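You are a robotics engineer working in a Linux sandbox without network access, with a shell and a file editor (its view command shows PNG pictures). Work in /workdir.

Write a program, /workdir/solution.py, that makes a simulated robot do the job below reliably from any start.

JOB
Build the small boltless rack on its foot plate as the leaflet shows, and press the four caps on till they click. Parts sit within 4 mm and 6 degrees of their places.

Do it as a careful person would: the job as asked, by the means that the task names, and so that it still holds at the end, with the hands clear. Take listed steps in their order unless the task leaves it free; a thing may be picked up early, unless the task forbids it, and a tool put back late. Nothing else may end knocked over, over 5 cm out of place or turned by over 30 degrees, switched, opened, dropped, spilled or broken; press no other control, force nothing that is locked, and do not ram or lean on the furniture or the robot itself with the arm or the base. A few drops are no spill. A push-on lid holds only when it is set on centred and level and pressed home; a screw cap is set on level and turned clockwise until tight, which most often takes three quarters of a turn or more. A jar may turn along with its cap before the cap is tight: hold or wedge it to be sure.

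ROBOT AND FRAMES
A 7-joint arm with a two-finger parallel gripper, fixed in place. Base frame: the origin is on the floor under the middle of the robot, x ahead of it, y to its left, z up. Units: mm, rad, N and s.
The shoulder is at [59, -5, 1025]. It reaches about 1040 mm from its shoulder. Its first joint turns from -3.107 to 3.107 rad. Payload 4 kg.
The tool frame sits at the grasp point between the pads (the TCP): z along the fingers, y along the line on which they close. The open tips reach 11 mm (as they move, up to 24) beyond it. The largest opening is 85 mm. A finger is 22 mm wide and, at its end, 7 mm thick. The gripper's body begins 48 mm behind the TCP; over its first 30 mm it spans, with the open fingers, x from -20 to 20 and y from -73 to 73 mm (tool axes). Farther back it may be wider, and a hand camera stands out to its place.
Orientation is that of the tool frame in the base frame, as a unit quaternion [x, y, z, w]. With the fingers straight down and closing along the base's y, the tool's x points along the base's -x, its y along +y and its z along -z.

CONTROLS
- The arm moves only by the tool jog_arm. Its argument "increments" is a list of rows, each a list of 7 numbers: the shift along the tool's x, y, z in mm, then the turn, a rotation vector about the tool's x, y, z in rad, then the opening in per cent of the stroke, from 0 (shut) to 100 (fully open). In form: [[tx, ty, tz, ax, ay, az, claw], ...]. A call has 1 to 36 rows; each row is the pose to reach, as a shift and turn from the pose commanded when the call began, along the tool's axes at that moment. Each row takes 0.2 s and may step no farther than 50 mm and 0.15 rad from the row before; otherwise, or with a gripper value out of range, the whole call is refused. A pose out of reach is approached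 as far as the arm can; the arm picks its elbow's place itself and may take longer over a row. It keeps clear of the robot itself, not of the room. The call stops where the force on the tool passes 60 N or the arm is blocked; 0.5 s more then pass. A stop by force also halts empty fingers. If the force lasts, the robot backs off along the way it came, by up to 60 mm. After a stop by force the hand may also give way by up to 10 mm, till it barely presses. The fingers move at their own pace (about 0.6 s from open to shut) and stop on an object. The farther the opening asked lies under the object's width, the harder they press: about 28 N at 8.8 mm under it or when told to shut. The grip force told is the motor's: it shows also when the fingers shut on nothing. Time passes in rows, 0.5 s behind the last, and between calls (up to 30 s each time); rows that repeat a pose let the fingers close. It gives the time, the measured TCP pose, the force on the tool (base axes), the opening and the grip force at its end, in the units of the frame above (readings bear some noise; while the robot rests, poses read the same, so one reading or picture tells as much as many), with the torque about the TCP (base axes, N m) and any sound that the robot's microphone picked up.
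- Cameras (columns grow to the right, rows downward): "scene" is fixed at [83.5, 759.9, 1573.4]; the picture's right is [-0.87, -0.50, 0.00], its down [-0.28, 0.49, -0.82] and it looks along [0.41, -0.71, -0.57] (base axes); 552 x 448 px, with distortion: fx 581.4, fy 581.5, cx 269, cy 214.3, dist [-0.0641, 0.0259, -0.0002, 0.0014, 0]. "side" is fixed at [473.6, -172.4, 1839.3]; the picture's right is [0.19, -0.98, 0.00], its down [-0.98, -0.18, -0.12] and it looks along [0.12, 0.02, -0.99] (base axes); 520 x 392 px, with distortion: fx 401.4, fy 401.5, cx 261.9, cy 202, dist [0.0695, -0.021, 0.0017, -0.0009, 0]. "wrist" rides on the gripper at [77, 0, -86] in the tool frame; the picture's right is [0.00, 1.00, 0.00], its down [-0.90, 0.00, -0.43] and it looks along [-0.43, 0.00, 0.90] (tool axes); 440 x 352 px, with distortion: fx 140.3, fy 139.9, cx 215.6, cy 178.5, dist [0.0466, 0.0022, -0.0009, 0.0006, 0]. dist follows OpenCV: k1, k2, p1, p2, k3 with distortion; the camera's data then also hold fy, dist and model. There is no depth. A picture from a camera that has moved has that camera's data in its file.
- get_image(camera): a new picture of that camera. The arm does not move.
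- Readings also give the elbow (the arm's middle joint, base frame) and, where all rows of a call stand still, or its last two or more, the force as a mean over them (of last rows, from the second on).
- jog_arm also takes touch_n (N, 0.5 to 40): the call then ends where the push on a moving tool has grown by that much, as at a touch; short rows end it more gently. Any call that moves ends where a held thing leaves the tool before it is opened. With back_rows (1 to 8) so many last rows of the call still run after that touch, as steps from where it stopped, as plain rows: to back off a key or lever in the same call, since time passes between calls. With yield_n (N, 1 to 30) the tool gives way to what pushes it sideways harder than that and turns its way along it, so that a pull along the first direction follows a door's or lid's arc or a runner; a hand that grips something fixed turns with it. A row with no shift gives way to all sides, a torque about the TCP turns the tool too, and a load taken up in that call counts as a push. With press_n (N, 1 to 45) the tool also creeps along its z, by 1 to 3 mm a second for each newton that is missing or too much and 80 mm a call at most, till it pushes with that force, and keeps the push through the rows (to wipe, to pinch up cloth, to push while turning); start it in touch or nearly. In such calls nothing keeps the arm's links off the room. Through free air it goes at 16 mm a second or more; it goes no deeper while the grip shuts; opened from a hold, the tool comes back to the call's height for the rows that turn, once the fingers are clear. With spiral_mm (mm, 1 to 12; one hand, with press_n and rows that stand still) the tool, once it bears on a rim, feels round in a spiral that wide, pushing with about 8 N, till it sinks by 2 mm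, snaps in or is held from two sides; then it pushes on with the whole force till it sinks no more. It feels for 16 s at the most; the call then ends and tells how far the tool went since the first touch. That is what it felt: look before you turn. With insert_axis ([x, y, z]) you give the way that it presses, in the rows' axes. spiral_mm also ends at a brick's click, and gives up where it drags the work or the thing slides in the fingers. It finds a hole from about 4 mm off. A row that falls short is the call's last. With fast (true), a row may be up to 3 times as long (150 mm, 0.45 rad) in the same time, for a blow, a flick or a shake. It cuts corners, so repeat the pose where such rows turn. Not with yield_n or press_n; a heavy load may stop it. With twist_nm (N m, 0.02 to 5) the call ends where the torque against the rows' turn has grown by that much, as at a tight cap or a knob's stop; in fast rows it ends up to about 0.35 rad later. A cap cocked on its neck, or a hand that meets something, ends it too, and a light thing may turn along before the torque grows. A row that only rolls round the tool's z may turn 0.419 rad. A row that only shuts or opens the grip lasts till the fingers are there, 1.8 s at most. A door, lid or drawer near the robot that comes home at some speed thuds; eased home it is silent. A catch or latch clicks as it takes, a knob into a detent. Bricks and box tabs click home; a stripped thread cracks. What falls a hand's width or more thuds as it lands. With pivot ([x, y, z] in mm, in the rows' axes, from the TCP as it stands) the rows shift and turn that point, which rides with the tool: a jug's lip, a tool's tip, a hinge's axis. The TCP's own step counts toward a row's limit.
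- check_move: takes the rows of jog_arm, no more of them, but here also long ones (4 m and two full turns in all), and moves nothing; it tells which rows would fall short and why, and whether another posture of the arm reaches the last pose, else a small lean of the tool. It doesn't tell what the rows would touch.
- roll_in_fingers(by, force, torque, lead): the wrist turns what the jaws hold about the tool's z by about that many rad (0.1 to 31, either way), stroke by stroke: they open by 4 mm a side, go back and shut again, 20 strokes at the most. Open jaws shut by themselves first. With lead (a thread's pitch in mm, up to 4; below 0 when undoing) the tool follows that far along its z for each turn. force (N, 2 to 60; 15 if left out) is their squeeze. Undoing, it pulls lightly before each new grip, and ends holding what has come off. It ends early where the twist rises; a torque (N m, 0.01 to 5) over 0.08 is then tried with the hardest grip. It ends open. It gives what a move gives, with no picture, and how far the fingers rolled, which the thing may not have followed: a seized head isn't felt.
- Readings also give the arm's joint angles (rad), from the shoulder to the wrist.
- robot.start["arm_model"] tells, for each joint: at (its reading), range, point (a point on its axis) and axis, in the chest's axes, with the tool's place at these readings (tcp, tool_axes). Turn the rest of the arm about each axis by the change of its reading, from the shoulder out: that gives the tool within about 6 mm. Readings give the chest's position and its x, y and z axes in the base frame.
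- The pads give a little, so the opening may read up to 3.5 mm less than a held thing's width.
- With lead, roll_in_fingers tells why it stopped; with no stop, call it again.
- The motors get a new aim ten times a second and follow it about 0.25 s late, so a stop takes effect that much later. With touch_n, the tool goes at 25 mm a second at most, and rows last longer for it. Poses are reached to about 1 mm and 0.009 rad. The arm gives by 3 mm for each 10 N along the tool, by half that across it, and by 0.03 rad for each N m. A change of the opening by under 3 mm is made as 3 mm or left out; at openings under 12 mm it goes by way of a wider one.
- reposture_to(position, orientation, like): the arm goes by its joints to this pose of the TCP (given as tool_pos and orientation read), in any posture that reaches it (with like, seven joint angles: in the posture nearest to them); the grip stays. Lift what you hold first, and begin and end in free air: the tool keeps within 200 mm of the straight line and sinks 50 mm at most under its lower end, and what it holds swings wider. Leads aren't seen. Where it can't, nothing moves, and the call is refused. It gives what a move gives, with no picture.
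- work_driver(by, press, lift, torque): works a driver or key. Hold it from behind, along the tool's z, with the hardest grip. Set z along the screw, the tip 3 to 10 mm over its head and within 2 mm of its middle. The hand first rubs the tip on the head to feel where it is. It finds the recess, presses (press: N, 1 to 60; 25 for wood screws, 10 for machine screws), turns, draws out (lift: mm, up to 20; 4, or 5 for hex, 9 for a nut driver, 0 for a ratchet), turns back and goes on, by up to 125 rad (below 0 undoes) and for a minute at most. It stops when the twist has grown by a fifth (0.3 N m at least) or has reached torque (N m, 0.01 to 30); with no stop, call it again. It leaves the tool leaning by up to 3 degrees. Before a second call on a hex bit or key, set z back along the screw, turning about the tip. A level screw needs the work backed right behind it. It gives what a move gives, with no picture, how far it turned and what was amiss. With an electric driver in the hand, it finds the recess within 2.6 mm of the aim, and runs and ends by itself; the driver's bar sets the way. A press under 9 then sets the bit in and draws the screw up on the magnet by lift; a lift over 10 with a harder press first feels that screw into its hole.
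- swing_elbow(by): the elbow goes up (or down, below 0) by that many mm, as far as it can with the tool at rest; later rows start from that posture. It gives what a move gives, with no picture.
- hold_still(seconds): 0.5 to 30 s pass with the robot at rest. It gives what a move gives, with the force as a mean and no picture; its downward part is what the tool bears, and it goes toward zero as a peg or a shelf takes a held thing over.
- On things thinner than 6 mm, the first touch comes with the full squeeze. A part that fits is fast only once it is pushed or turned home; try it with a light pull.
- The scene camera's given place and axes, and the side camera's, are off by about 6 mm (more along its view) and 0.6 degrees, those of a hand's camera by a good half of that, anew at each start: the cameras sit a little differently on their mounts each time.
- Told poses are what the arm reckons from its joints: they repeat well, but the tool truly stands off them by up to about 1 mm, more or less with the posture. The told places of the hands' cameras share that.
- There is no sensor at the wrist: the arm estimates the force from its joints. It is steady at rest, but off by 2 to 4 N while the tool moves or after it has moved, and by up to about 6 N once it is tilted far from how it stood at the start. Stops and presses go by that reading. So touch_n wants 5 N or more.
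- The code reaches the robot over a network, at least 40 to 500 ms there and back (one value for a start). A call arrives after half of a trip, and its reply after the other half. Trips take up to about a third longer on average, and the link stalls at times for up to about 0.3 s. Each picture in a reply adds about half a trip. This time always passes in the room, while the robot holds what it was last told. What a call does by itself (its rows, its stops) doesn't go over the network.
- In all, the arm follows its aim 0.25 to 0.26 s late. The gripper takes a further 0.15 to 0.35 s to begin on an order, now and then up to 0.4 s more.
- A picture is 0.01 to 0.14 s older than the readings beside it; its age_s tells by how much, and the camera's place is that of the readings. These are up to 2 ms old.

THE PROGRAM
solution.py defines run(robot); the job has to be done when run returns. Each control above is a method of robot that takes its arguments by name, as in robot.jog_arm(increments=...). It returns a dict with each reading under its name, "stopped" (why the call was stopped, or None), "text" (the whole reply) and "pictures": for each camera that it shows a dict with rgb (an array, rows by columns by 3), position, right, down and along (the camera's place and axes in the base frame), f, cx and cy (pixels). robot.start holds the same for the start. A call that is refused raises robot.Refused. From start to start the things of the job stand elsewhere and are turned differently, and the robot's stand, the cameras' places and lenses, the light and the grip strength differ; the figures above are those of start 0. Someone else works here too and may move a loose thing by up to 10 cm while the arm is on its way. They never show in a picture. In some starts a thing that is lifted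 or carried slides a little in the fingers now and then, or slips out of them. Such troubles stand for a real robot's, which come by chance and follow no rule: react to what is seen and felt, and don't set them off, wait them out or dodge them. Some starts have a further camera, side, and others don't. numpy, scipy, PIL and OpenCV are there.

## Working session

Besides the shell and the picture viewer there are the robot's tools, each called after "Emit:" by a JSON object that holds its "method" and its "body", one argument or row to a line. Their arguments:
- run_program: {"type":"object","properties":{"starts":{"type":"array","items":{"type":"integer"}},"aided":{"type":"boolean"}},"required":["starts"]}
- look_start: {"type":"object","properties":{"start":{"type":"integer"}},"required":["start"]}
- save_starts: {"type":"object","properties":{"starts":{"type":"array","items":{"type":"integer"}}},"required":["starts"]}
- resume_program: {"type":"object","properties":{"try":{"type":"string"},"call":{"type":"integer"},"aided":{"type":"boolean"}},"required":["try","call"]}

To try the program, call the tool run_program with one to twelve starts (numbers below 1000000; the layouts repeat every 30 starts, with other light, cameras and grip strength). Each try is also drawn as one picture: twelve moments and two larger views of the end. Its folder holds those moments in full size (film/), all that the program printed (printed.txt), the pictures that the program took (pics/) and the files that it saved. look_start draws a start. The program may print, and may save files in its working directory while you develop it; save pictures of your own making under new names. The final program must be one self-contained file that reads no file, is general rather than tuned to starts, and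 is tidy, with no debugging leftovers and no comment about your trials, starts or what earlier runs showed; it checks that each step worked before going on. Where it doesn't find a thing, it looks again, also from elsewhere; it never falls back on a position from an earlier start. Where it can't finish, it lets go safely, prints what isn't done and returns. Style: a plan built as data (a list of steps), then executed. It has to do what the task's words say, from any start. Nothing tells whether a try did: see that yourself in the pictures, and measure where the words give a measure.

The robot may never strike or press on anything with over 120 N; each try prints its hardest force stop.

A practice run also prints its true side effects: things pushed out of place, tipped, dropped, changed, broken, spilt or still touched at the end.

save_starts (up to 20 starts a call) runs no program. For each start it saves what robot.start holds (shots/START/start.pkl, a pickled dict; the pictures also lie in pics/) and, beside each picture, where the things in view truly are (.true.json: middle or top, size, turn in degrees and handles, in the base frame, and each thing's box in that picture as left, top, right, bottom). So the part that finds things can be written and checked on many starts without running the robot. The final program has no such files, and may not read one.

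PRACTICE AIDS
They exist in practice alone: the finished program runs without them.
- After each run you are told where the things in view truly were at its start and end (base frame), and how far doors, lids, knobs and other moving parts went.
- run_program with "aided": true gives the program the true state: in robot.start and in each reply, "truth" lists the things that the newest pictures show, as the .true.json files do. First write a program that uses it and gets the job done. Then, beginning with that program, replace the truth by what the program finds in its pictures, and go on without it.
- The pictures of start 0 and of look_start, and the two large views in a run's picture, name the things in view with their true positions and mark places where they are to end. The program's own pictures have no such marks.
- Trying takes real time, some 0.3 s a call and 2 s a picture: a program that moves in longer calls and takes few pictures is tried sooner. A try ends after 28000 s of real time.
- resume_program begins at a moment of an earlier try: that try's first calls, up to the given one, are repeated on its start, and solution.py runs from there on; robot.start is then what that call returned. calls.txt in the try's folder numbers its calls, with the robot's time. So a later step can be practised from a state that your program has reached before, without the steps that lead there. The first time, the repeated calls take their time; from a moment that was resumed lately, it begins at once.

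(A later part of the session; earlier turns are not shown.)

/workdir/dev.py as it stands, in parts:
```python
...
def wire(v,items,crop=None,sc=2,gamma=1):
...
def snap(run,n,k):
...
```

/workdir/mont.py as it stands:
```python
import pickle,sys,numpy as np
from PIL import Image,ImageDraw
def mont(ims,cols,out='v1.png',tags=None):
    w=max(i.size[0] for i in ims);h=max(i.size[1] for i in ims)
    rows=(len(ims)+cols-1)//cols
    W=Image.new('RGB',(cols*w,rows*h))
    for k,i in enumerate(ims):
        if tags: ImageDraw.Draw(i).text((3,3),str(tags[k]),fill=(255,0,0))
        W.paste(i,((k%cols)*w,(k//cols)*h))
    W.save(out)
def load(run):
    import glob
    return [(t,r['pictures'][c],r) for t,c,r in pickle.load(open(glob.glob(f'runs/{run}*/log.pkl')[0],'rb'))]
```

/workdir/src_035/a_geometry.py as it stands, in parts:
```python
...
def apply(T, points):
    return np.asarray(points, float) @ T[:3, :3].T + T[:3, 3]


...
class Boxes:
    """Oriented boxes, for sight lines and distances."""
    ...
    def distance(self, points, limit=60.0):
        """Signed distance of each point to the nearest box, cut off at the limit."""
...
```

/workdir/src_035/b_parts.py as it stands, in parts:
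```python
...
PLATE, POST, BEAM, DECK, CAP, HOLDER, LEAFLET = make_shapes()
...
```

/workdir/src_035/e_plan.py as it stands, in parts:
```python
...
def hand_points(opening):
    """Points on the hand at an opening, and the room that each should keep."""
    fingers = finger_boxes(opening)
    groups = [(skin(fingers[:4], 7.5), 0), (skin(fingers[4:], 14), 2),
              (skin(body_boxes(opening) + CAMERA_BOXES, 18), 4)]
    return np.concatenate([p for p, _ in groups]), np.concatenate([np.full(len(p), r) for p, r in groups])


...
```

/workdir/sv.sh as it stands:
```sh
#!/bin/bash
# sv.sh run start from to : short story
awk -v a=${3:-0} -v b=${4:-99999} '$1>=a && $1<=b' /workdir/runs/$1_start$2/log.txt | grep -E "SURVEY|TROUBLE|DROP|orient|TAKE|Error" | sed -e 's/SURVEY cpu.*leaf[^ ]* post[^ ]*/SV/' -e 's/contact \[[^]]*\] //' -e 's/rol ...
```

```bash
cd /workdir && awk '$2>470 && $2<1130' runs/036_start233/calls.txt | awk '{printf "%s:%s%s ", $1,$2,substr($4,1,1)}'; echo; awk '$2>1330 && $2<1990' runs/036_start237/calls.txt | awk '{printf "%s:%s%s ", $1,$2,substr($4,1,1)}'; ls runs/036_start233/pics | head -5;  ls runs/036_start233/pics | wc -l
```

```text
135:475.3j 136:478.7j 137:479.2g 138:483.0j 139:485.1j 140:487.9j 141:496.1j 142:498.0j 143:500.3j 144:506.6j 145:507.1g 146:512.5j 147:513.0g 148:519.0j 149:519.5g 150:525.6j 151:526.0g 152:532.1j 153:532.6g 154:537.8j 155:538.3g 156:543.3j 157:543.8g 158:548.4j 159:548.9g 160:554.2j 161:554.6g 162:559.9j 163:560.3g 164:565.6j 165:566.0g 166:570.6j 167:571.1g 168:579.6j 169:582.3j 170:582.8g 171:586.8j 172:587.3g 173:591.3j 174:591.8g 175:596.5j 176:604.7j 177:612.9j 178:615.9j 179:616.4g 180:618.4j 181:622.0j 182:624.2j 183:627.0j 184:635.2j 185:637.2j 186:641.2r 187:643.4j 188:649.6j 189:650.1g 190:655.5j 191:656.0g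 192:662.1j 193:662.6g 194:668.6j 195:669.1g 196:675.4j 197:675.9g 198:681.2j 199:681.6g 200:686.9j 201:687.4g 202:692.0j 203:692.5g 204:697.7j 205:698.2g 206:703.4j 207:703.9g 208:709.3j 209:709.7g 210:714.4j 211:714.9g 212:723.4j 213:726.0j 214:726.4g 215:730.2j 216:730.7g 217:734.6j 218:735.0g 219:739.5j 220:747.7j 221:755.8j 222:759.3j 223:759.8g 224:761.9j 225:765.5j 226:767.7j 227:770.5j 228:778.8j 229:780.9j 230:783.0j 231:789.8j 232:790.4g 233:795.8j 234:796.3g 235:802.4j 236:802.8g 237:808.8j 238:809.3g 239:815.4j 240:815.9g 241:821.1j 242:821.6g 243:826.7j 244:827.2g 245:831.8j 246:832.3g 247:837.6j 248:838.0g 249:843.3j 250:843.8g 251:849.1j 252:849.7g 253:854.3j 254:854.8g 255:863.1j 256:866.0j 257:866.4g 258:870.3j 259:870.7g 260:874.6j 261:875.0g 262:881.6j 263:889.6j 264:890.1g 265:893.8j 266:896.0j 267:898.8j 268:906.4j 269:908.6j 270:914.8j 271:915.3g 272:920.8j 273:921.2g 274:927.2j 275:927.8g 276:933.9j 277:934.4g 278:940.4j 279:940.9g 280:946.1j 281:946.5g 282:951.8j 283:952.3g 284:957.2j 285:957.7g 286:963.0j 287:963.5g 288:968.7j 289:969.2g 290:974.5j 291:974.9g 292:979.6j 293:980.0g 294:988.5j 295:991.2j 296:991.7g 297:995.7j 298:996.2g 299:1000.2j 300:1000.8g 301:1007.5j 302:1014.5j 303:1015.0g 304:1017.1j 305:1020.2j 306:1022.5j 307:1024.9j 308:1033.3j 309:1036.5j 310:1037.0g 311:1040.0j 312:1044.4j 313:1046.6j 314:1049.6j 315:1051.9j 316:1060.2j 317:1062.6j 318:1063.1g 319:1065.2j 320:1069.1j 321:1071.2j 322:1073.6j 323:1081.9j 324:1084.2j 325:1084.7g 326:1090.8j 327:1092.8j 328:1095.8j 329:1102.6j 330:1103.0g 331:1108.5j 332:1108.9g 333:1111.7j 334:1118.6j 335:1119.1g 336:1121.2j 337:1124.2j 338:1126.4j 339:1128.8j 
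414:1332.9j 415:1333.2g 416:1338.4j 417:1338.7g 418:1344.5j 419:1344.8g 420:1350.6j 421:1350.9g 422:1356.7j 423:1357.0g 424:1362.0j 425:1362.4g 426:1367.4j 427:1367.7g 428:1372.1j 429:1372.4g 430:1377.4j 431:1377.7g 432:1382.7j 433:1383.0g 434:1388.0j 435:1388.3g 436:1392.7j 437:1393.0g 438:1401.2j 439:1403.7j 440:1404.0g 441:1407.5j 442:1407.9g 443:1411.5j 444:1411.8g 445:1426.0j 446:1428.2j 447:1428.5g 448:1434.5j 449:1434.8g 450:1438.2j 451:1446.2j 452:1448.6j 453:1448.9g 454:1450.7j 455:1453.3j 456:1455.1j 457:1457.3j 458:1460.1j 459:1462.7j 460:1470.1j 461:1472.3j 462:1478.4j 463:1478.7g 464:1483.9j 465:1484.2g 466:1490.0j 467:1490.3g 468:1496.1j 469:1496.4g 470:1502.2j 471:1502.5g 472:1507.5j 473:1507.8g 474:1512.8j 475:1513.1g 476:1517.7j 477:1518.0g 478:1523.1j 479:1523.4g 480:1528.4j 481:1528.7g 482:1533.7j 483:1534.0g 484:1538.4j 485:1538.7g 486:1547.1j 487:1549.7j 488:1550.0g 489:1553.8j 490:1554.1g 491:1557.9j 492:1558.2g 493:1572.6j 494:1574.2j 495:1574.5g 496:1579.5j 497:1579.8g 498:1583.9j 499:1592.0j 500:1594.0j 501:1594.3g 502:1596.1j 503:1598.7j 504:1600.5j 505:1602.7j 506:1610.5j 507:1613.1j 508:1621.1j 509:1622.9j 510:1624.9j 511:1629.2j 512:1629.5g 513:1634.7j 514:1635.0g 515:1640.8j 516:1641.1g 517:1646.9j 518:1647.2g 519:1653.0j 520:1653.3g 521:1658.3j 522:1658.6g 523:1663.4j 524:1663.7g 525:1668.1j 526:1668.4g 527:1673.4j 528:1673.8g 529:1678.8j 530:1679.1g 531:1684.1j 532:1684.4g 533:1689.0j 534:1689.3g 535:1697.5j 536:1700.0j 537:1700.3g 538:1703.9j 539:1704.2g 540:1707.8j 541:1708.1g 542:1722.4j 543:1725.8j 544:1726.1g 545:1730.1j 546:1730.4g 547:1733.4j 548:1736.5j 549:1736.8g 550:1738.6j 551:1741.4j 552:1743.2j 553:1745.4j 554:1749.2j 555:1751.8j 556:1754.0j 557:1761.3j 558:1761.6g 559:1766.8j 560:1767.1g 561:1772.9j 562:1773.2g 563:1779.0j 564:1779.3g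 565:1785.1j 566:1785.4g 567:1790.4j 568:1790.7g 569:1795.7j 570:1796.0g 571:1800.6j 572:1800.9g 573:1806.0j 574:1806.2g 575:1811.2j 576:1811.6g 577:1816.6j 578:1816.9g 579:1821.5j 580:1821.8g 581:1830.0j 582:1832.4j 583:1832.7g 584:1836.3j 585:1836.6g 586:1840.2j 587:1840.5g 588:1853.5j 589:1856.3j 590:1856.6g 591:1860.6j 592:1860.9g 593:1863.8j 594:1867.9j 595:1868.2g 596:1871.2j 597:1873.0j 598:1875.2j 599:1880.7j 600:1881.0g 601:1882.8j 602:1886.1j 603:1887.9j 604:1890.3j 605:1893.3j 606:1893.6g 607:1897.6j 608:1897.9g 609:1902.2j 610:1902.5g 611:1906.3j 612:1906.6g 613:1908.9j 614:1912.1j 615:1913.7j 616:1916.5j 617:1919.3j 618:1921.3j 619:1923.3j 620:1927.0j 621:1927.3g 622:1931.1j 623:1931.4g 624:1933.1j 625:1936.4j 626:1939.0j 627:1941.8j 628:1943.8j 629:1945.8j 630:1949.1j 631:1949.4g 632:1953.4j 633:1953.7g 634:1955.4j 635:1958.5j 636:1960.9j 637:1963.7j 638:1965.8j 639:1967.8j 640:1970.4j 641:1974.1r 642:1976.3j 643:1982.4j 644:1982.7g 645:1987.9j 646:1988.2g 000_scene.json
000_scene.png
000_side.json
000_side.png
000_wrist.json
406
```

Emit:
{"method": "resume_program", "body": {
  "try": "036_start233",
  "call": 135,
  "aided": true
}}

```text
start 233: the program ran to its end; ended at 1859 s after 440 calls; force stops 0; side effects: none; picture: runs/038_start233/film.png
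truly, at the start (base frame, mm): rack foot plate middle [581.0, -144.0, 761.0], turned 7.0 degrees; rack post middle [635.0, 33.0, 820.0], turned 31.0 degrees; rack post middle [509.0, 287.0, 820.0], turned 101.0 degrees; rack post middle [375.0, 166.0, 820.0], turned 65.0 degrees; rack post middle [394.0, -133.0, 820.0], turned 80.0 degrees; rack beam middle [578.0, -305.0, 752.0], turned 173.0 degrees; rack beam middle [402.0, -492.0, 752.0], turned 84.0 degrees; rack deck middle [627.0, -580.0, 758.0], turned 151.0 degrees; post cap middle [515.0, 155.0, 748.0], turned -5.0 degrees; post cap middle [814.0, 135.0, 748.0], turned 145.0 degrees; post cap middle [392.0, 97.0, 748.0], turned -71.0 degrees; post cap middle [493.0, 67.0, 748.0], turned -105.0 degrees; post holder middle [623.0, 130.0, 760.0], turned -90.0 degrees
truly, at the end (base frame, mm): rack foot plate middle [581.0, -144.0, 761.0], turned 7.0 degrees; rack post middle [693.0, -69.0, 832.0], turned 7.0 degrees; rack post middle [707.0, -189.0, 832.0], turned -173.0 degrees; rack post middle [470.0, -218.0, 832.0], turned 7.0 degrees; rack post middle [455.0, -99.0, 832.0], turned 7.0 degrees; rack beam middle [589.0, -203.0, 863.0], turned -173.0 degrees; rack beam middle [574.0, -84.0, 863.0], turned -173.0 degrees; rack deck middle [581.0, -143.0, 885.0], turned 7.0 degrees; post cap middle [692.0, -69.0, 908.0], turned 8.0 degrees; post cap middle [455.0, -99.0, 908.0], turned 6.0 degrees; post cap middle [471.0, -218.0, 909.0], turned -83.0 degrees; post cap middle [707.0, -189.0, 909.0], turned 8.0 degrees
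stand post 4: the hand met something on its way down to the post
stand post 4: the hand met something on its way down to the post
lay the deck on: the part fell out of the fingers
lay the deck on: the deck is not where it was
The rack is built and its four caps have clicked home.
```

```bash
cd /workdir && L=runs/038_start233/log.txt; grep -n -E "SURVEY|TROUBLE|TAKE|confirm|feel" $L | head -32 | cut -c1-420; echo; n=$(grep -n TROUBLE $L | head -1 | cut -d: -f1); sed -n "$((n-9)),$((n))p" $L | cut -c1-330; cat dev.py | head -60
```

```text
42: 623.6 SURVEY cpu 27 cam [ 1.51  1.72 -2.48] [ 0.03 -0.16 -0.21] foot[582,-143,761] leaf[903,-177,837] post[624,130,760] deck[628,-579,758] beam[579,-305,752] beam[403,-492,752] post[470,-218,832] post[708,-188,832] post[693,-69,832] post[641,-105,769]t86 cap[393,97,748] cap[494,67,748] cap[516,155,748] cap[815,135,748]
44: 623.6  TAKE [ 641. -105.  769.] contact [  0.   0. 136.] close 1 lean 52/34 roll 0.00 open 42.0 final
49: 644.1   confirm post [0.7, 0.8, 0.0] [-0.0, 0.0, 0.1] [  0.95   0.99 121.97   0.  ] T[-1.0, -0.6, -0.7] t85/86 y7
51: 648.4   feel True left [0.5, 1.0, 12.5] [0.2, -0.2, 0.1]
53: 650.6 TROUBLE the hand met something on its way down to the post
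91: 761.3 SURVEY cpu 2 cam [ 1.51  1.72 -2.48] [ 0.03 -0.16 -0.21] foot[581,-144,761] leaf[903,-177,837] post[624,130,760] deck[628,-580,758] beam[579,-305,752] beam[403,-491,752] post[470,-218,832] post[708,-188,832] post[693,-69,832] post[641,-105,769]t86 cap[393,97,748] cap[494,67,748] cap[516,155,748] cap[815,135,748]
93: 761.3  TAKE [ 641. -105.  769.] contact [  0.   0. 136.] close 1 lean 52/34 roll 0.00 open 42.0 final
99: 787.1   confirm post [1.1, 1.0, -0.0] [0.0, 0.0, 0.3] [  0.93   1.   122.1    0.  ] T[-1.2, -0.7, -0.6] t85/86 y7
102: 793.2   feel True left [0.9, 1.9, 11.5] [-0.3, -0.2, 0.3]
104: 795.4 TROUBLE the hand met something on its way down to the post
141: 902.2 SURVEY cpu 2 cam [ 1.51  1.72 -2.48] [ 0.03 -0.16 -0.21] foot[582,-143,761] leaf[903,-177,837] post[624,130,760] deck[628,-579,758] beam[579,-305,752] beam[403,-492,752] post[470,-218,832] post[708,-188,832] post[693,-69,832] post[641,-105,769]t86 cap[393,97,748] cap[494,67,748] cap[516,155,748] cap[815,135,748]
143: 902.2  TAKE [ 641. -105.  769.] contact [  0.   0. 136.] close 1 lean 30/56 roll 0.00 open 42.0 stopover [580. 360. 740.]
147: 915.6   confirm post [0.1, -0.3, -0.0] [0.0, 0.0, 0.1] [ 0.88  0.98 94.3   0.  ] T[-0.5, 0.5, -0.6] t85/86 y7
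150: 921.2   feel False left [-1.1, 0.2, -1.4] [0.1, 0.2, 0.3]
159: 945.6   feel True left [-0.2, -0.2, 3.1] [0.1, -0.2, -0.1]
162: 950.4  TAKE [580. 360. 820.] contact [  0.   0. 136.] close 0 lean 0/0 roll 0.00 open 42.0 final
167: 962.7   confirm post [2.5, -5.4, -0.0] [-0.0, 0.0, 1.0] [  0.61   0.89 135.63   0.1 ] T[-0.5, -0.7, 0.0] t0/0 y-1
170: 968.9   feel False left [-0.4, 0.4, -0.8] [-0.2, -0.1, -0.1]
179: 990.2   feel True left [-0.3, -0.4, 4.1] [0.2, 0.0, -0.3]
189:1007.7  TAKE [ 579. -305.  752.] contact [ 0.  0. 12.] close 1 lean 0/0 roll 0.00 open 34.0 final
193:1017.8   confirm beam [-0.2, -0.0, 0.0] [-0.0, -0.0, -0.1] [  0.84   0.81 137.1    0.  ] T[-0.6, -0.3, 0.0] t0/0 y0
195:1021.5   feel False left [0.2, 1.0, -0.2] [-0.2, 0.0, 0.0]
203:1039.2   feel False left [0.6, -0.0, 4.3] [0.2, -0.1, -0.3]
213:1053.4  TAKE [ 403. -492.  752.] contact [ 0.  0. 12.] close 1 lean 0/0 roll 0.00 open 34.0 final
217:1061.8   confirm beam [-0.0, -0.3, 0.0] [-0.0, 0.0, -0.1] [  1.     1.   137.17   0.  ] T[-0.7, -0.1, -0.1] t0/0 y-0
219:1065.6   feel False left [-0.0, -0.0, -0.2] [0.2, 0.0, 0.2]
228:1089.5   feel True left [1.2, 0.1, 4.9] [-0.1, -0.2, 0.1]
238:1101.9  TAKE [ 628. -579.  758.] contact [ 85.3 -20.   24. ] close 0 lean 23/23 roll 0.00 open 25.0 final
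243:1117.7   confirm deck [-0.3, -0.9, 0.0] [0.0, -0.0, 0.1] [  0.51   0.94 221.82   0.03] T[-0.4, 0.1, -0.3] t0/0 y0
245:1121.5   feel False left [0.6, 0.2, -0.8] [-0.0, 0.3, -0.1]
248:1125.8 TROUBLE the part fell out of the fingers
290:1252.7 SURVEY cpu 3 cam [ 1.51  1.72 -2.48] [ 0.03 -0.16 -0.21] foot[581,-143,760] leaf[903,-177,837] post[624,130,760] beam[589,-203,863] beam[574,-84,863] post[469,-218,831] post[707,-188,832] post[693,-69,832] post[454,-98,832] cap[393,97,748] cap[494,67,748] cap[515,155,748] cap[815,135,748] deck[627,-579,758]

 623.6  TAKE [ 641. -105.  769.] contact [  0.   0. 136.] close 1 lean 52/34 roll 0.00 open 42.0 final
 632.6    .41 jog 3  [612.1, 12.7, 839.9] F [0.1, 0.4, -0.9] w 42.0 q3 0.9 mean force: [0.19, 0.36, -0.96]
 640.9    .42 jog 36  [586.4, -37.0, 868.5] F [0.1, 1.5, 0.7] w 42.0 q3 1.6 mean force: [-0.01, 1.51, 0.82]
 644.1    .43 jog 11  [644.9, -42.5, 838.5] F [-0.7, 0.9, 1.9] w 42.0 q3 1.6 mean force: [-0.5, 0.78, 2.12]
 644.1   PIC 17
 644.1   confirm post [0.7, 0.8, 0.0] [-0.0, 0.0, 0.1] [  0.95   0.99 121.97   0.  ] T[-1.0, -0.6, -0.7] t85/86 y7
 648.4    .45 jog 13 {'touch_n': 10} [646.3, -41.1, 790.1] F [-0.9, 2.8, 1.1] w 42.0 q3 1.6 stopped in row 13: the force on the tool changed by as much as was asked; the commanded pose now lies on the row's line, as far along as the tool got
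 648.4   feel True left [0.5, 1.0, 12.5] [0.2, -0.2, 0.1]
 650.6    .46 jog 6  [645.8, -42.8, 838.7] F [1.3, 1.0, 0.8] w 42.0 q3 1.6 mean force: [1.04, 1.17, 0.74]
 650.6 TROUBLE the hand met something on its way down to the post
import glob,pickle,sys,time,json,os
from PIL import Image,ImageDraw
for f in sorted(glob.glob('/workdir/src/*.py')): exec(compile(open(f).read(),f,'exec'))
from mont import mont
S8=[0,2,3,5,12,14,17,22,25,26,27,28]
def rec(n,run='008'): return pickle.load(open(f'runs/{run}_start{n}/log.pkl','rb'))
def alltruth(L):
    out=[]
    for t,c,r in L:
        for x in r.get('truth',[]):
            if not any(x['name']==y['name'] and np.abs(np.subtract(x['centre'],y['centre'])).max()<4 for y in out): out.append(x)
    return out
NAMES={'rack foot plate':PLATE,'rack post':POST,'rack beam':BEAM,'rack deck':DECK,'post cap':CAP}
def tparts(T):
    out=[]
    for x in T:
        s=NAMES.get(x['name'])
        if s is None or x['tilt']>3: continue
        out.append(Part(s,pose(turn(Z,np.radians(x['yaw'])),(*x['centre'][:2],x['foot_top_z'][0]))))
    return out
np.set_printoptions(precision=2,suppress=True,linewidth=200)
def toolT(r): return pose(Rotation.from_quat(r['orientation']).as_matrix(),r['tool_pos'])
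def mkviews(L):
    L=[x for x in L if x[1]=='wrist']
    cam=Camera([r['pictures']['wrist'] for t,c,r in L]); V=[]
    for t,c,r in L:
        rd=r['reading']; v=View(cam,r['pictures'][c],toolT(rd),rd['width']); v.rgb=r['pictures'][c]['rgb']; v.tag=t; V.append(v)
    return cam,V
def overlay(v,parts,crop=None,sc=3,scenery=(),match=True,around=None,half=50):
    if around is not None:
        u=v.project(np.array([around]))[0][0]; crop=(int(u[0])-half,int(u[1])-half,int(u[0])+half,int(u[1])+half)
    crop=crop or (0,0,*v.size)
    im=Image.fromarray(v.rgb).crop(crop); im=im.resize((im.size[0]*sc,im.size[1]*sc),Image.BICUBIC); d=ImageDraw.Draw(im)
    B=Boxes([(p.T,p.shape.boxes) for p in dict.fromkeys(list(parts)+list(scenery))])
    for p in parts:
        e=visible_edges(v,p.shape,p.T,B)
        if len(e[0])==0: continue
        uv=v.project(apply(p.T,e[0]))[0]
        for (x,y),o in zip((uv+0.5-crop[:2])*sc,e[4]): d.ellipse((x-.8,y-.8,x+.8,y+.8),fill=(255,0,0) if o else (255,0,255))
    return im
def yawof(T): return np.degrees(math.atan2(T[1,0],T[0,0]))
NAMES2=dict(NAMES); NAMES2.update({'post holder':HOLDER,'rack leaflet':LEAFLET})
def compare(parts,T,verbose=False):
    out=[];used=set()
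    for x in T:
        s=NAMES2.get(x['name'])
        if s is None: continue
        c=[p for p in parts if p.shape is s]
        def cen(p):
            P=apply(p.T,s.boxes.reshape(-1,3) if s is LEAFLET else s.corners); return p.centre if s is not LEAFLET else apply(p.T,[0,0,162])
        if not c: out.append('MISS '+s.name+str(x['centre'])); continue
        p=min(c,key=lambda p:np.linalg.norm(cen(p)-x['centre'])); d=cen(p)-x['centre']
        if np.linalg.norm(d)>25: out.append('MISS '+s.name+str(x['centre'])); continue
        used.add(p); tilt=np.degrees(np.arccos(np.clip(p.T[2,2],-1,1)))
        per=90 if s is CAP else 180
        dy=(yawof(p.T)-x['yaw']+per/2)%per-per/2 if x['tilt']<30 else 0
        if s is LEAFLET: tilt=0
        if verbose or np.abs(d).max()>(8 if s is LEAFLET else 2.5) or abs(dy)>4 or abs(tilt-x['tilt'])>3: out.append('%s%s d%s y%.1f t%.0f/%d'%(s.name,np.round(x['centre']).astype(int).tolist(),np.round(d,1).tolist(),dy,tilt,x['tilt']))
    out+=['EXTRA %s %s'%(p.shape.name,np.round(p.centre).tolist()) for p in parts if p not in used]
    return out
```

```bash
cd /workdir && sed -n '60,140p' dev.py; ls runs/038_start233/film; sed -n '93,104p' runs/038_start233/log.txt | cut -c1-200
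```

```text
    return out
SH={s.name:s for s in WANTED}
def loadparts(n): return [Part(SH[k],T) for k,T in pickle.load(open(f'/tmp/parts{n}.pkl','rb'))]
def wire(v,items,crop=None,sc=2,gamma=1):
    crop=crop or (0,0,*v.size)
    im=Image.fromarray(np.clip((v.rgb/255.)**gamma*255,0,255).astype('u1')).crop(crop); im=im.resize((im.size[0]*sc,im.size[1]*sc),Image.BICUBIC); d=ImageDraw.Draw(im)
    for T,boxes in items:
      for b in boxes:
        for i,j,k in ((0,1,2),(1,2,0),(2,0,1)):
            for sj in(0,1):
                for sk in (0,1):
                    P=np.zeros((20,3)); P[:,i]=np.linspace(b[0,i],b[1,i],20); P[:,j]=b[sj,j]; P[:,k]=b[sk,k]
                    uv,ok=v.project(apply(T,P)); uv=(uv[ok]+.5-crop[:2])*sc
                    if len(uv)>1: d.line([tuple(x) for x in uv],fill=(255,0,0))
    return im

class _Cam: pass
def snap(run,n,k):
    s=pickle.load(open(f'runs/{run}_start{n}/s{k:03d}.pkl','rb'))
    c=Camera.__new__(Camera); c.error=s['error']; c.tint=s['tint']; c.table=pickle.load(open(sorted(glob.glob(f'runs/{run}_start{n}/survey*.pkl'))[0],'rb'))['table']
    v=View(c,*s['shot']); v.rgb=s['shot'][0]['rgb']
    parts=[Part(SH[a],T) for a,T,h in s['parts']]
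    held=next((p for p,(a,T,h) in zip(parts,s['parts']) if h),None)
    if held: held.T=v.tool@s['in_hand']
    return v,parts,held,s

def survey_data(run,n,k0=0):
    f=sorted(glob.glob(f'runs/{run}_start{n}/survey*.pkl'))[0]; d=pickle.load(open(f,'rb'))
    S=[pickle.load(open(f'runs/{run}_start{n}/s{k:03d}.pkl','rb')) for k in range(k0,40) if os.path.exists(f'runs/{run}_start{n}/s{k:03d}.pkl')]
    S=[s for s in S if s['error'] is None]
    cam=Camera([s['shot'][0] for s in S]); cam.error=d['error']; cam.table=d['table']; V=[]
    for s in S: v=View(cam,*s['shot']); v.rgb=s['shot'][0]['rgb']; V.append(v)
    T=[]
    for s in S:
        for x in s['truth'] or []:
            if not any(x['name']==y['name'] and np.abs(np.subtract(x['centre'],y['centre'])).max()<4 for y in T): T.append(x)
    return V,[Part(SH[a],T_) for a,T_,h in d['parts']],d['table'],T

def last_survey(run,n,k=-1):
    f=sorted(glob.glob(f'runs/{run}_start{n}/survey*.pkl'))[k]; d=pickle.load(open(f,'rb'))
    parts=[Part(SH[a],T_) for a,T_,h in d['parts']]
    b=Builder.__new__(Builder); b.parts=parts; b.camera=_Cam(); b.camera.table=b.table=d['table']; b.planner=Planner(np.array([60,0,1024.8]),parts); b.held=None; b.pressed=set()
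    return b
def plan_view(parts,extra=(),sc=1.0):
    im=Image.new('RGB',(int(1100*sc),int(720*sc)),(200,230,200)); d=ImageDraw.Draw(im)
    def P(p): return ((400-p[1])*sc,(1020-p[0])*sc)
    for T,boxes,col in [(p.T,p.shape.solid,(0,0,0)) for p in parts]+[(T,b,(255,0,0)) for T,b in extra]:
        for b in boxes:
            c=apply(T,skin([b],1e4)); h=cv2.convexHull(c[:,:2].astype('f4'))[:,0]
            d.polygon([P(p) for p in h],outline=col)
    return im
def near(run,n,c,ks,m=8):
    L=[]
    for k in ks:
        try: v,parts,held,s=snap(run,n,k)
        except Exception as e: continue
        uv,ok=v.project(np.array([c],float))
        if ok[0] and v.colours(uv)[0,6]>.5: L.append((np.linalg.norm(v.eye-c),k,v))
    return sorted(L,key=lambda x:x[0])[:m]
def pics(run,n,t0,t1): return [int(l.split()[-1]) for l in open(f'runs/{run}_start{n}/log.txt') if ' PIC ' in l and t0<float(l.split()[0])<t1]
00_0s.png
01_42s.png
02_89s.png
03_173s.png
04_298s.png
05_414s.png
06_648s.png
07_891s.png
08_1102s.png
09_1294s.png
10_1597s.png
11_1859s.png
 761.3  TAKE [ 641. -105.  769.] contact [  0.   0. 136.] close 1 lean 52/34 roll 0.00 open 42.0 final
 766.6    .83 jog 3  [391.5, -127.2, 990.5] F [-0.2, 1.0, -0.2] w 42.4 q3 -0.4 mean force: [-0.15, 0.95, -0.2]
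 774.9    .84 jog 36  [474.2, -104.0, 939.5] F [-1.0, 1.4, 0.8] w 42.4 q3 -0.0 mean force: [-0.94, 1.36, 0.72]
 783.0    .85 jog 36  [580.2, -43.4, 872.9] F [-0.4, 0.4, 0.4] w 42.4 q3 0.6 mean force: [-0.32, 0.57, 0.53]
 787.1    .86 jog 15  [645.1, -43.3, 838.9] F [-1.3, 0.3, 1.1] w 42.4 q3 0.6 mean force: [-1.35, 0.53, 1.26]
 787.1   PIC 33
 787.1   confirm post [1.1, 1.0, -0.0] [0.0, 0.0, 0.3] [  0.93   1.   122.1    0.  ] T[-1.2, -0.7, -0.6] t85/86 y7
 789.6    .88 jog 4  [646.1, -41.2, 839.0] F [-1.3, 1.2, 0.6] w 42.4 q3 0.6 mean force: [-1.35, 1.27, 0.66]
 793.2    .89 jog 13 {'touch_n': 10} [646.8, -40.1, 789.0] F [-2.2, 3.9, 0.9] w 42.4 q3 0.6 stopped in row 13: the force on the tool changed by as much as was asked; the commanded pose now lies on the
 793.2   feel True left [0.9, 1.9, 11.5] [-0.3, -0.2, 0.3]
 795.4    .90 jog 6  [644.9, -43.8, 839.3] F [-1.8, 1.8, 0.4] w 42.4 q3 0.7 mean force: [-1.89, 1.82, 0.62]
 795.4 TROUBLE the hand met something on its way down to the post
```

```bash
cd /workdir && cat > t40.py <<'E'
from dev import *
v,parts,held,s=snap('038',233,33)
tool=v.tool.copy(); tool[:3,3]=[646.8,-40.1,789.0]
print(tool)
for p in parts:
    B=Boxes([(p.T,p.shape.solid)])
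    P,keep=hand_points(42); W=apply(tool,P); d=B.distance(W,200)
    k=d.argmin(); 
    if d[k]<60: print(p.shape.name,np.round(p.centre),'%.1f'%d[k],P[k],W[k])
print('lowest',W[W[:,2].argmin()],P[W[:,2].argmin()])
print([ (x['name'],x['centre'],x['tilt']) for x in s['truth'] if 'post' in x['name']])
a=wire(v,[(p.T,p.shape.solid) for p in parts if p.shape is not LEAFLET],sc=2); b=Image.open('runs/038_start233/film/06_648s.png'); 
im=Image.new('RGB',(880+b.size[0],704)); im.paste(a,(0,0)); im.paste(b,(880,0)); im.save('/tmp/a.png')
E
python t40.py
```

```text
[[ -0.04  -1.    -0.04 646.8 ]
 [ -0.61   0.06  -0.79 -40.1 ]
 [  0.79  -0.01  -0.61 789.  ]
 [  0.     0.     0.     1.  ]]
foot plate [ 581. -144.  761.] 2.6 [ -3.67 -28.5   22.43] [674.43 -57.29 772.58]
post holder [624. 130. 760.] 16.7 [-60.   7. -78.] [645.79  58.55 789.33]
post [693. -69. 832.] 7.9 [ 11.   -28.5   16.09] [674.07 -61.26 788.05]
post [ 641. -105.  769.] 9.7 [ 3.67 21.   22.43] [624.71 -58.76 777.99]
lowest [617.86 -49.34 766.34] [-11.    28.5   22.43]
[('rack post', [692.0, -69.0, 832.0], 0), ('rack post', [707.0, -188.0, 832.0], 0), ('rack post', [469.0, -218.0, 832.0], 0), ('rack post', [641.0, -105.0, 768.0], 85), ('post cap', [515.0, 155.0, 748.0], 0), ('post cap', [814.0, 135.0, 748.0], 0), ('post cap', [392.0, 97.0, 748.0], 0), ('post cap', [493.0, 67.0, 748.0], 0), ('post holder', [623.0, 130.0, 760.0], 0)]
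```

View /tmp/a.png

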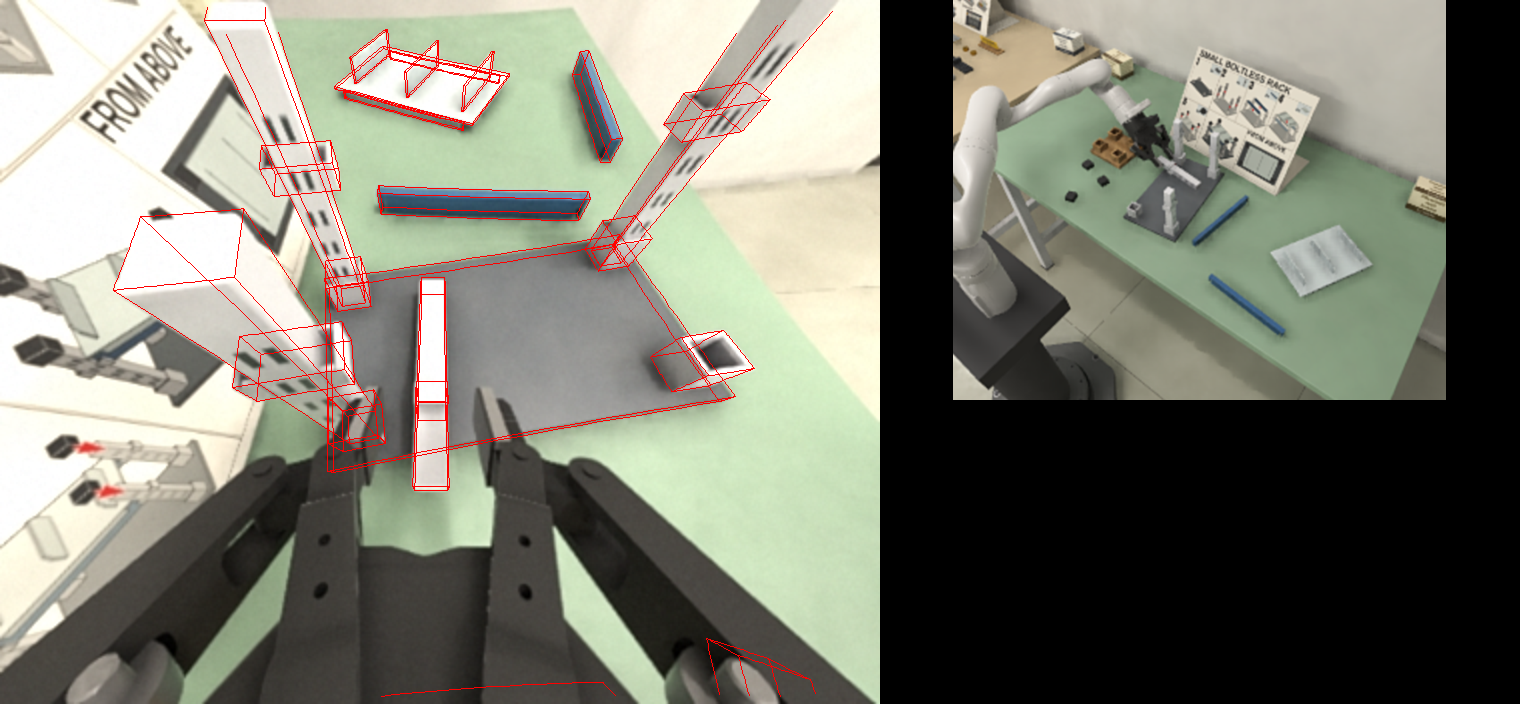

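Emit:
{"method": "resume_program", "body": {
  "try": "036_start237",
  "call": 414,
  "aided": true
}}

```text
start 237: the program ran to its end; ended at 3243 s after 680 calls; force stops 0; side effects: none; picture: runs/039_start237/film.png
truly, at the start (base frame, mm): rack foot plate middle [736.0, -172.0, 761.0], turned 97.0 degrees; rack post middle [566.0, 108.0, 820.0], turned -64.0 degrees; rack post middle [874.0, -133.0, 820.0], turned 115.0 degrees; rack post middle [655.0, 38.0, 820.0], turned -83.0 degrees; rack post middle [773.0, 229.0, 820.0], turned -171.0 degrees; rack beam middle [588.0, -479.0, 752.0], turned -104.0 degrees; rack beam middle [553.0, -203.0, 752.0], turned -76.0 degrees; rack deck middle [795.0, -479.0, 758.0], turned 25.0 degrees; post cap middle [701.0, 27.0, 748.0], turned 61.0 degrees; post cap middle [634.0, 122.0, 748.0], turned 165.0 degrees; post cap middle [561.0, -20.0, 748.0], turned -165.0 degrees; post cap middle [595.0, 196.0, 748.0], turned -2.0 degrees
truly, at the end (base frame, mm): rack foot plate middle [736.0, -172.0, 761.0], turned 97.0 degrees; rack post middle [690.0, -299.0, 832.0], turned -84.0 degrees; rack post middle [810.0, -284.0, 832.0], turned 96.0 degrees; rack post middle [781.0, -46.0, 832.0], turned -83.0 degrees; rack post middle [663.0, -61.0, 832.0], turned 97.0 degrees; rack beam middle [795.0, -165.0, 863.0], turned 97.0 degrees; rack beam middle [677.0, -180.0, 863.0], turned -84.0 degrees; rack deck middle [734.0, -172.0, 885.0], turned 97.0 degrees; post cap middle [690.0, -298.0, 909.0], turned 96.0 degrees; post cap middle [810.0, -283.0, 908.0], turned 96.0 degrees; post cap middle [663.0, -61.0, 909.0], turned -84.0 degrees; post cap middle [782.0, -46.0, 909.0],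 turned -83.0 degrees; rack leaflet middle [1028.0, -103.0, 873.0], turned -97.0 degrees; post holder middle [773.0, 130.0, 760.0], turned -90.0 degrees
set cap 4 on: the part fell out of the fingers
set cap 4 on: the part fell out of the fingers
press cap 2 home: the cap did not click
press cap 2 home: the cap did not click
press cap 2 home: the cap did not click
press cap 2 home: the cap did not click
press cap 2 home: the cap did not click
press cap 2 home: the cap did not click
press cap 2 home: the cap did not click
press cap 2 home: the cap did not click
press cap 2 home: the cap did not click
press cap 2 home: the cap did not click
Not done: press cap 2 home, press cap 3 home, press cap 4 home
```

```bash
cd /workdir && ls runs/036_start237/pics | grep png | awk 'NR>150' | tr '\n' ' ' | cut -c1-600; echo; grep -c get_image runs/036_start237/calls.txt; for c in 453 501 549 595 600 606; do echo -n "$c: "; head -$c runs/036_start237/calls.txt | grep -c get_image; done; sed -n 400,414p runs/036_start237/calls.txt | tr '\n' ';'; cat mont.py
```

```text
537_wrist.png 539_wrist.png 541_wrist.png 543_wrist.png 546_wrist.png 548_wrist.png 551_wrist.png 554_wrist.png 556_wrist.png 560_wrist.png 571_wrist.png 573_wrist.png 576_wrist.png 578_wrist.png 580_wrist.png 582_wrist.png 584_wrist.png 586_wrist.png 588_wrist.png 590_wrist.png 592_wrist.png 594_wrist.png 597_wrist.png 599_wrist.png 601_wrist.png 604_wrist.png 607_wrist.png 610_wrist.png 619_wrist.png 621_wrist.png 623_wrist.png 625_wrist.png 627_wrist.png 629_wrist.png 631_wrist.png 633_wrist.png 635_wrist.png 637_wrist.png 639_wrist.png 642_wrist.png 645_wrist.png 647_wrist.png 649_wrist.pn

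217
453: 139
501: 157
549: 175
595: 193
600: 194
606: 195
400 1293.6 s jog_arm;401 1293.9 s get_image;402 1297.8 s jog_arm;403 1298.0 s get_image;404 1300.3 s jog_arm;405 1307.1 s jog_arm;406 1307.4 s get_image;407 1309.2 s jog_arm;408 1311.8 s jog_arm;409 1313.8 s jog_arm;410 1316.0 s jog_arm;411 1321.1 s jog_arm;412 1323.7 s jog_arm;413 1325.9 s jog_arm;414 1332.9 s jog_arm;import pickle,sys,numpy as np
from PIL import Image,ImageDraw
def mont(ims,cols,out='v1.png',tags=None):
    w=max(i.size[0] for i in ims);h=max(i.size[1] for i in ims)
    rows=(len(ims)+cols-1)//cols
    W=Image.new('RGB',(cols*w,rows*h))
    for k,i in enumerate(ims):
        if tags: ImageDraw.Draw(i).text((3,3),str(tags[k]),fill=(255,0,0))
        W.paste(i,((k%cols)*w,(k//cols)*h))
    W.save(out)
def load(run):
    import glob
    return [(t,r['pictures'][c],r) for t,c,r in pickle.load(open(glob.glob(f'runs/{run}*/log.pkl')[0],'rb'))]
```

```bash
cd /workdir && L=runs/039_start237/log.txt; ./sv.sh 039 237 0 2100 330; echo; n=$(grep -n "TROUBLE the part" $L | head -1 | cut -d: -f1); sed -n "$((n-14)),$((n))p" $L | cut -c1-260; echo;  n=$(grep -n "TROUBLE the part" $L | sed -n 2p | cut -d: -f1); sed -n "$((n-10)),$((n))p" $L | cut -c1-260
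```

```text
1418.0 SV deck[737,-173,885] post[691,-298,833] post[663,-60,832] cap[811,-284,909] cap[691,-298,909] cap[782,-46,909] cap[598,-41,748] post[782,-46,832] post[811,-284,832] beam[678,-179,864] beam[796,-165,864]
1418.0 TAKE [598,-41,748.] close 0 lean 23/23 final
1459.2 TROUBLE the part fell out of the fingers
1556.4 orient cap [525, 3,754.] up -0.0 flipped 0.0/-8.8
1578.8 orient cap [525, 4,754.] up 0.0 flipped 10.3/-8.8
1578.8 SV deck[737,-173,885] post[691,-298,833] post[663,-60,832] cap[811,-284,909] cap[691,-298,909] cap[782,-46,909] post[782,-46,832] post[810,-284,832] beam[678,-179,864] beam[796,-165,864] cap[525,4,754]t89
1578.8 TAKE [525, 4,754.] close 2 lean 11/11 stopover [580, 32,754.]
1616.0 TAKE [580, 40,754.] close 0 lean 45/45 final
1642.2 TROUBLE the part fell out of the fingers
1736.5 orient cap [616,-98,748.] up -1.0 flipped 23.2/0.0
1754.8 orient cap [616,-98,749.] up -1.0 flipped 38.2/0.0
1754.8 SV deck[737,-173,885] post[691,-298,833] post[663,-60,832] cap[811,-284,909] cap[691,-298,909] cap[782,-46,910] post[781,-46,832] post[810,-284,832] beam[678,-179,864] beam[796,-165,864] cap[616,-98,749]t179
1754.8 TAKE [616,-98,749.] close 1 lean 56/34 stopover [580,148,754.]
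1802.8 TAKE [580,140,754.] close 1 lean 45/45 final
1925.2 TROUBLE the cap did not click
2017.0 SV deck[737,-173,885] post[691,-298,833] post[663,-61,832] cap[810,-285,908] cap[690,-298,909] cap[782,-46,908] post[782,-46,832] post[810,-285,832] beam[678,-179,863] beam[796,-165,864] cap[663,-61,908]
2068.4 TROUBLE the cap did not click

1418.0    .32 jog 13  [382.9, -170.6, 1004.8] F [0.2, -1.1, -0.8] w 85.2 q3 -0.1 mean force: [0.17, -0.96, -0.66]
1418.0   PIC 14
1418.0 SURVEY cpu 22 cam [2.5  1.56 2.64] [-0.18  0.02 -0.46] foot[737,-172,761] leaf[1070,-107,837] post[774,130,760] deck[737,-173,885] post[691,-298,833] post[663,-60,832] cap[811,-284,909] cap[691,-298,909] cap[782,-46,909] cap[598,-41,748] post[782,-46,83
1418.0 PUT cap (-1, -1)
1418.0  TAKE [598. -41. 748.] contact [0.  0.  8.5] close 0 lean 23/23 roll 0.00 open 49.0 final
1442.8    .34 jog 3  [382.9, -170.6, 1004.8] F [0.2, -1.2, -0.7] w 49.2 q3 -0.1 mean force: [0.17, -1.1, -0.72]
1449.2    .35 jog 28  [596.8, -33.5, 812.5] F [-0.8, -1.2, -1.3] w 49.2 q3 0.0 mean force: [-0.88, -1.03, -1.27]
1449.2   PIC 15
1449.2   confirm cap [-0.5, -0.2, -0.0] [0.0, 0.0, 0.0] [ 1.    0.98 56.3   0.03] T[-0.4, 0.4, -0.4] t0/0 y-0
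1452.3    .37 jog 9 {'touch_n': 10} [595.6, -33.4, 768.0] F [-0.3, 0.8, 0.0] w 49.2 q3 0.0 
1452.3   feel False left [-0.5, 0.1, 0.2] [-0.1, 0.0, 0.2]
1454.1    .38 jog 3  [595.8, -33.4, 768.5] F [-0.4, 0.7, 0.0] w 27.2 q3 0.0 mean force: [-0.43, 0.74, 0.03]
1456.3    .39 jog 7  [595.8, -33.3, 797.9] F [-0.3, -1.5, -0.7] w 26.8 q3 0.0 mean force: [-0.3, -1.46, -0.61]
1459.2    .40 jog 36  [538.7, -30.9, 833.1] F [0.2, -0.9, -1.0] w 0.0 q3 0.1 stopped in row 11: the held thing left the tool; the commanded pose is now the measured one
1459.2 TROUBLE the part fell out of the fingers

1625.9    .94 jog 36  [579.8, 52.8, 816.4] F [0.0, 0.9, -1.6] w 48.8 q3 0.4 mean force: [-0.24, 0.65, -1.43]
1627.5    .95 jog 4  [579.9, 52.9, 817.7] F [-0.4, -0.1, -0.3] w 48.8 q3 0.4 mean force: [-0.29, -0.02, -0.32]
1627.5   PIC 35
1627.5   confirm cap [1.1, -1.5, 0.0] [-0.0, 0.0, -0.1] [ 0.99  0.92 53.2   0.08] T[-0.1, 1.5, -0.5] t90/90 y0
1629.6    .97 jog 4  [581.2, 52.4, 816.3] F [-0.3, 0.1, -0.3] w 48.8 q3 0.4 mean force: [-0.33, 0.02, -0.33]
1632.4    .98 jog 10 {'touch_n': 10} [581.0, 50.9, 766.5] F [-0.7, -0.3, -0.9] w 48.8 q3 0.4 
1632.4   feel False left [-0.1, -0.7, -0.1] [0.1, 0.2, 0.1]
1634.2    .99 jog 3  [580.9, 50.9, 766.7] F [-0.8, -0.3, -0.7] w 27.2 q3 0.4 mean force: [-0.74, -0.32, -0.84]
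1636.4    .100 jog 7  [581.0, 51.0, 797.1] F [-0.7, -1.1, -1.4] w 27.2 q3 0.4 mean force: [-0.75, -1.08, -1.39]
1642.2    .101 jog 36  [595.2, -4.8, 902.2] F [-0.3, 0.9, -1.1] w 0.0 q3 0.9 heard: thud | stopped in row 26: the held thing left the tool; the commanded pose is now the measured one
1642.2 TROUBLE the part fell out of the fingers
```

```bash
cd /workdir && L=runs/039_start237/log.txt; n=$(grep -n "TROUBLE the cap did not" $L | head -1 | cut -d: -f1); sed -n "$((n-50)),$((n))p" $L | grep -E "PRESS|press_n|heard|feel|INSPECT|TROUBLE" | cut -c1-300; echo; for d in runs/035_start*; do echo "$d presses $(grep -c 'PRESS' $d/log.txt) press_calls $(grep -c press_n $d/log.txt) clicks $(grep -c -E 'heard.*(snap|click)' $d/log.txt)"; done; python - <<'E'
import pickle,glob
for f in sorted(glob.glob('/workdir/runs/039_start237/s[0-9]*.pkl'))[:6]:
    s=pickle.load(open(f,'rb')); print(s['t'],[(x['centre'],x['tilt']) for x in s['truth'] if 'cap' in x['name']])
E
```

```text
1843.9   feel False left [0.7, -0.0, 3.9] [-0.1, -0.4, -0.1]
1860.6   INSPECT cap mis 0.9 T[-0.9, 1.0, 1.0] t0/0 y-1
1860.6 PRESS (1, 1)
1868.4   INSPECT cap mis 0.7 T[-1.0, 0.1, 0.8] t0/0 y-1
1876.8   feel True left [0.5, -0.7, 10.3] [-0.4, 0.1, -0.0]
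1880.1    .180 jog 10 {'press_n': 34, 'insert_axis': [-0.5661375079813462, -0.007632115638842432, 0.8242754836021426]} [812.0, -284.3, 941.9] F [-2.9, -0.6, 1.9] w 0.0 q3 0.8 mean force: [-4.78, 0.68, 21.97] | heard: snap | stops so far: 1 | stopped in row 10: the arm was blocked; the commanded pose
1884.1 PRESS (-1, 1)
1891.9   INSPECT cap mis 0.8 T[-0.5, -0.2, 0.7] t0/0 y0
1899.8   feel True left [1.1, -0.0, 10.3] [0.1, -0.4, 0.0]
1902.6    .190 jog 10 {'press_n': 34, 'insert_axis': [-0.30241571966857567, 0.0015811619841484027, 0.9531748173468064]} [789.5, -46.2, 942.7] F [-3.7, -1.8, 33.3] w 0.0 q3 0.8 mean force: [-2.68, -1.27, 24.22] | stops so far: 1
1910.2   feel True left [-0.1, -0.1, 10.2] [0.2, 0.3, 0.1]
1913.5    .195 jog 10 {'press_n': 40, 'insert_axis': [-0.29074847606675336, 0.0031777755571100238, 0.9567942440291798]} [789.0, -46.7, 943.5] F [-2.5, -1.5, 1.8] w 0.0 q3 0.8 mean force: [-3.73, -0.72, 27.14] | stops so far: 2 | stopped in row 10: the arm was blocked; the commanded pose is now the m
1919.9   feel True left [0.2, 0.1, 10.3] [0.2, -0.3, -0.2]
1923.2    .199 jog 10 {'press_n': 45, 'insert_axis': [-0.3004460456681988, 0.004102580507144531, 0.9537899886639223]} [789.8, -46.5, 943.5] F [-2.8, -0.7, 1.7] w 0.0 q3 0.8 mean force: [-3.94, -0.34, 29.4] | stops so far: 3 | stopped in row 10: the arm was blocked; the commanded pose is now the meas
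1925.2 TROUBLE the cap did not click

runs/035_start211 presses 3 press_calls 3 clicks 4
runs/035_start219 presses 4 press_calls 4 clicks 4
runs/035_start220 presses 3 press_calls 3 clicks 4
runs/035_start221 presses 4 press_calls 4 clicks 4
runs/035_start222 presses 4 press_calls 4 clicks 4
runs/035_start223 presses 4 press_calls 4 clicks 4
runs/035_start224 presses 4 press_calls 4 clicks 4
runs/035_start225 presses 3 press_calls 3 clicks 4
runs/035_start226 presses 4 press_calls 4 clicks 4
runs/035_start227 presses 3 press_calls 3 clicks 4
runs/035_start228 presses 4 press_calls 4 clicks 4
runs/035_start229 presses 4 press_calls 4 clicks 4
1339.0 [([690.0, -298.0, 909.0], 0), ([810.0, -284.0, 909.0], 0), ([597.0, -41.0, 748.0], 0), ([782.0, -46.0, 909.0], 0)]
1344.5 [([690.0, -298.0, 909.0], 0), ([810.0, -284.0, 909.0], 0), ([597.0, -41.0, 748.0], 0), ([782.0, -46.0, 909.0], 0)]
1350.6 [([690.0, -298.0, 909.0], 0), ([810.0, -284.0, 909.0], 0), ([597.0, -41.0, 748.0], 0), ([782.0, -46.0, 909.0], 0)]
1356.7 [([690.0, -298.0, 909.0], 0), ([810.0, -284.0, 909.0], 0), ([597.0, -41.0, 748.0], 0), ([782.0, -46.0, 909.0], 0)]
1362.8 [([690.0, -298.0, 909.0], 0), ([810.0, -284.0, 909.0], 0), ([597.0, -41.0, 748.0], 0), ([782.0, -46.0, 909.0], 0)]
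1368.1 [([690.0, -298.0, 909.0], 0), ([810.0, -284.0, 909.0], 0), ([597.0, -41.0, 748.0], 0), ([782.0, -46.0, 909.0], 0)]
```

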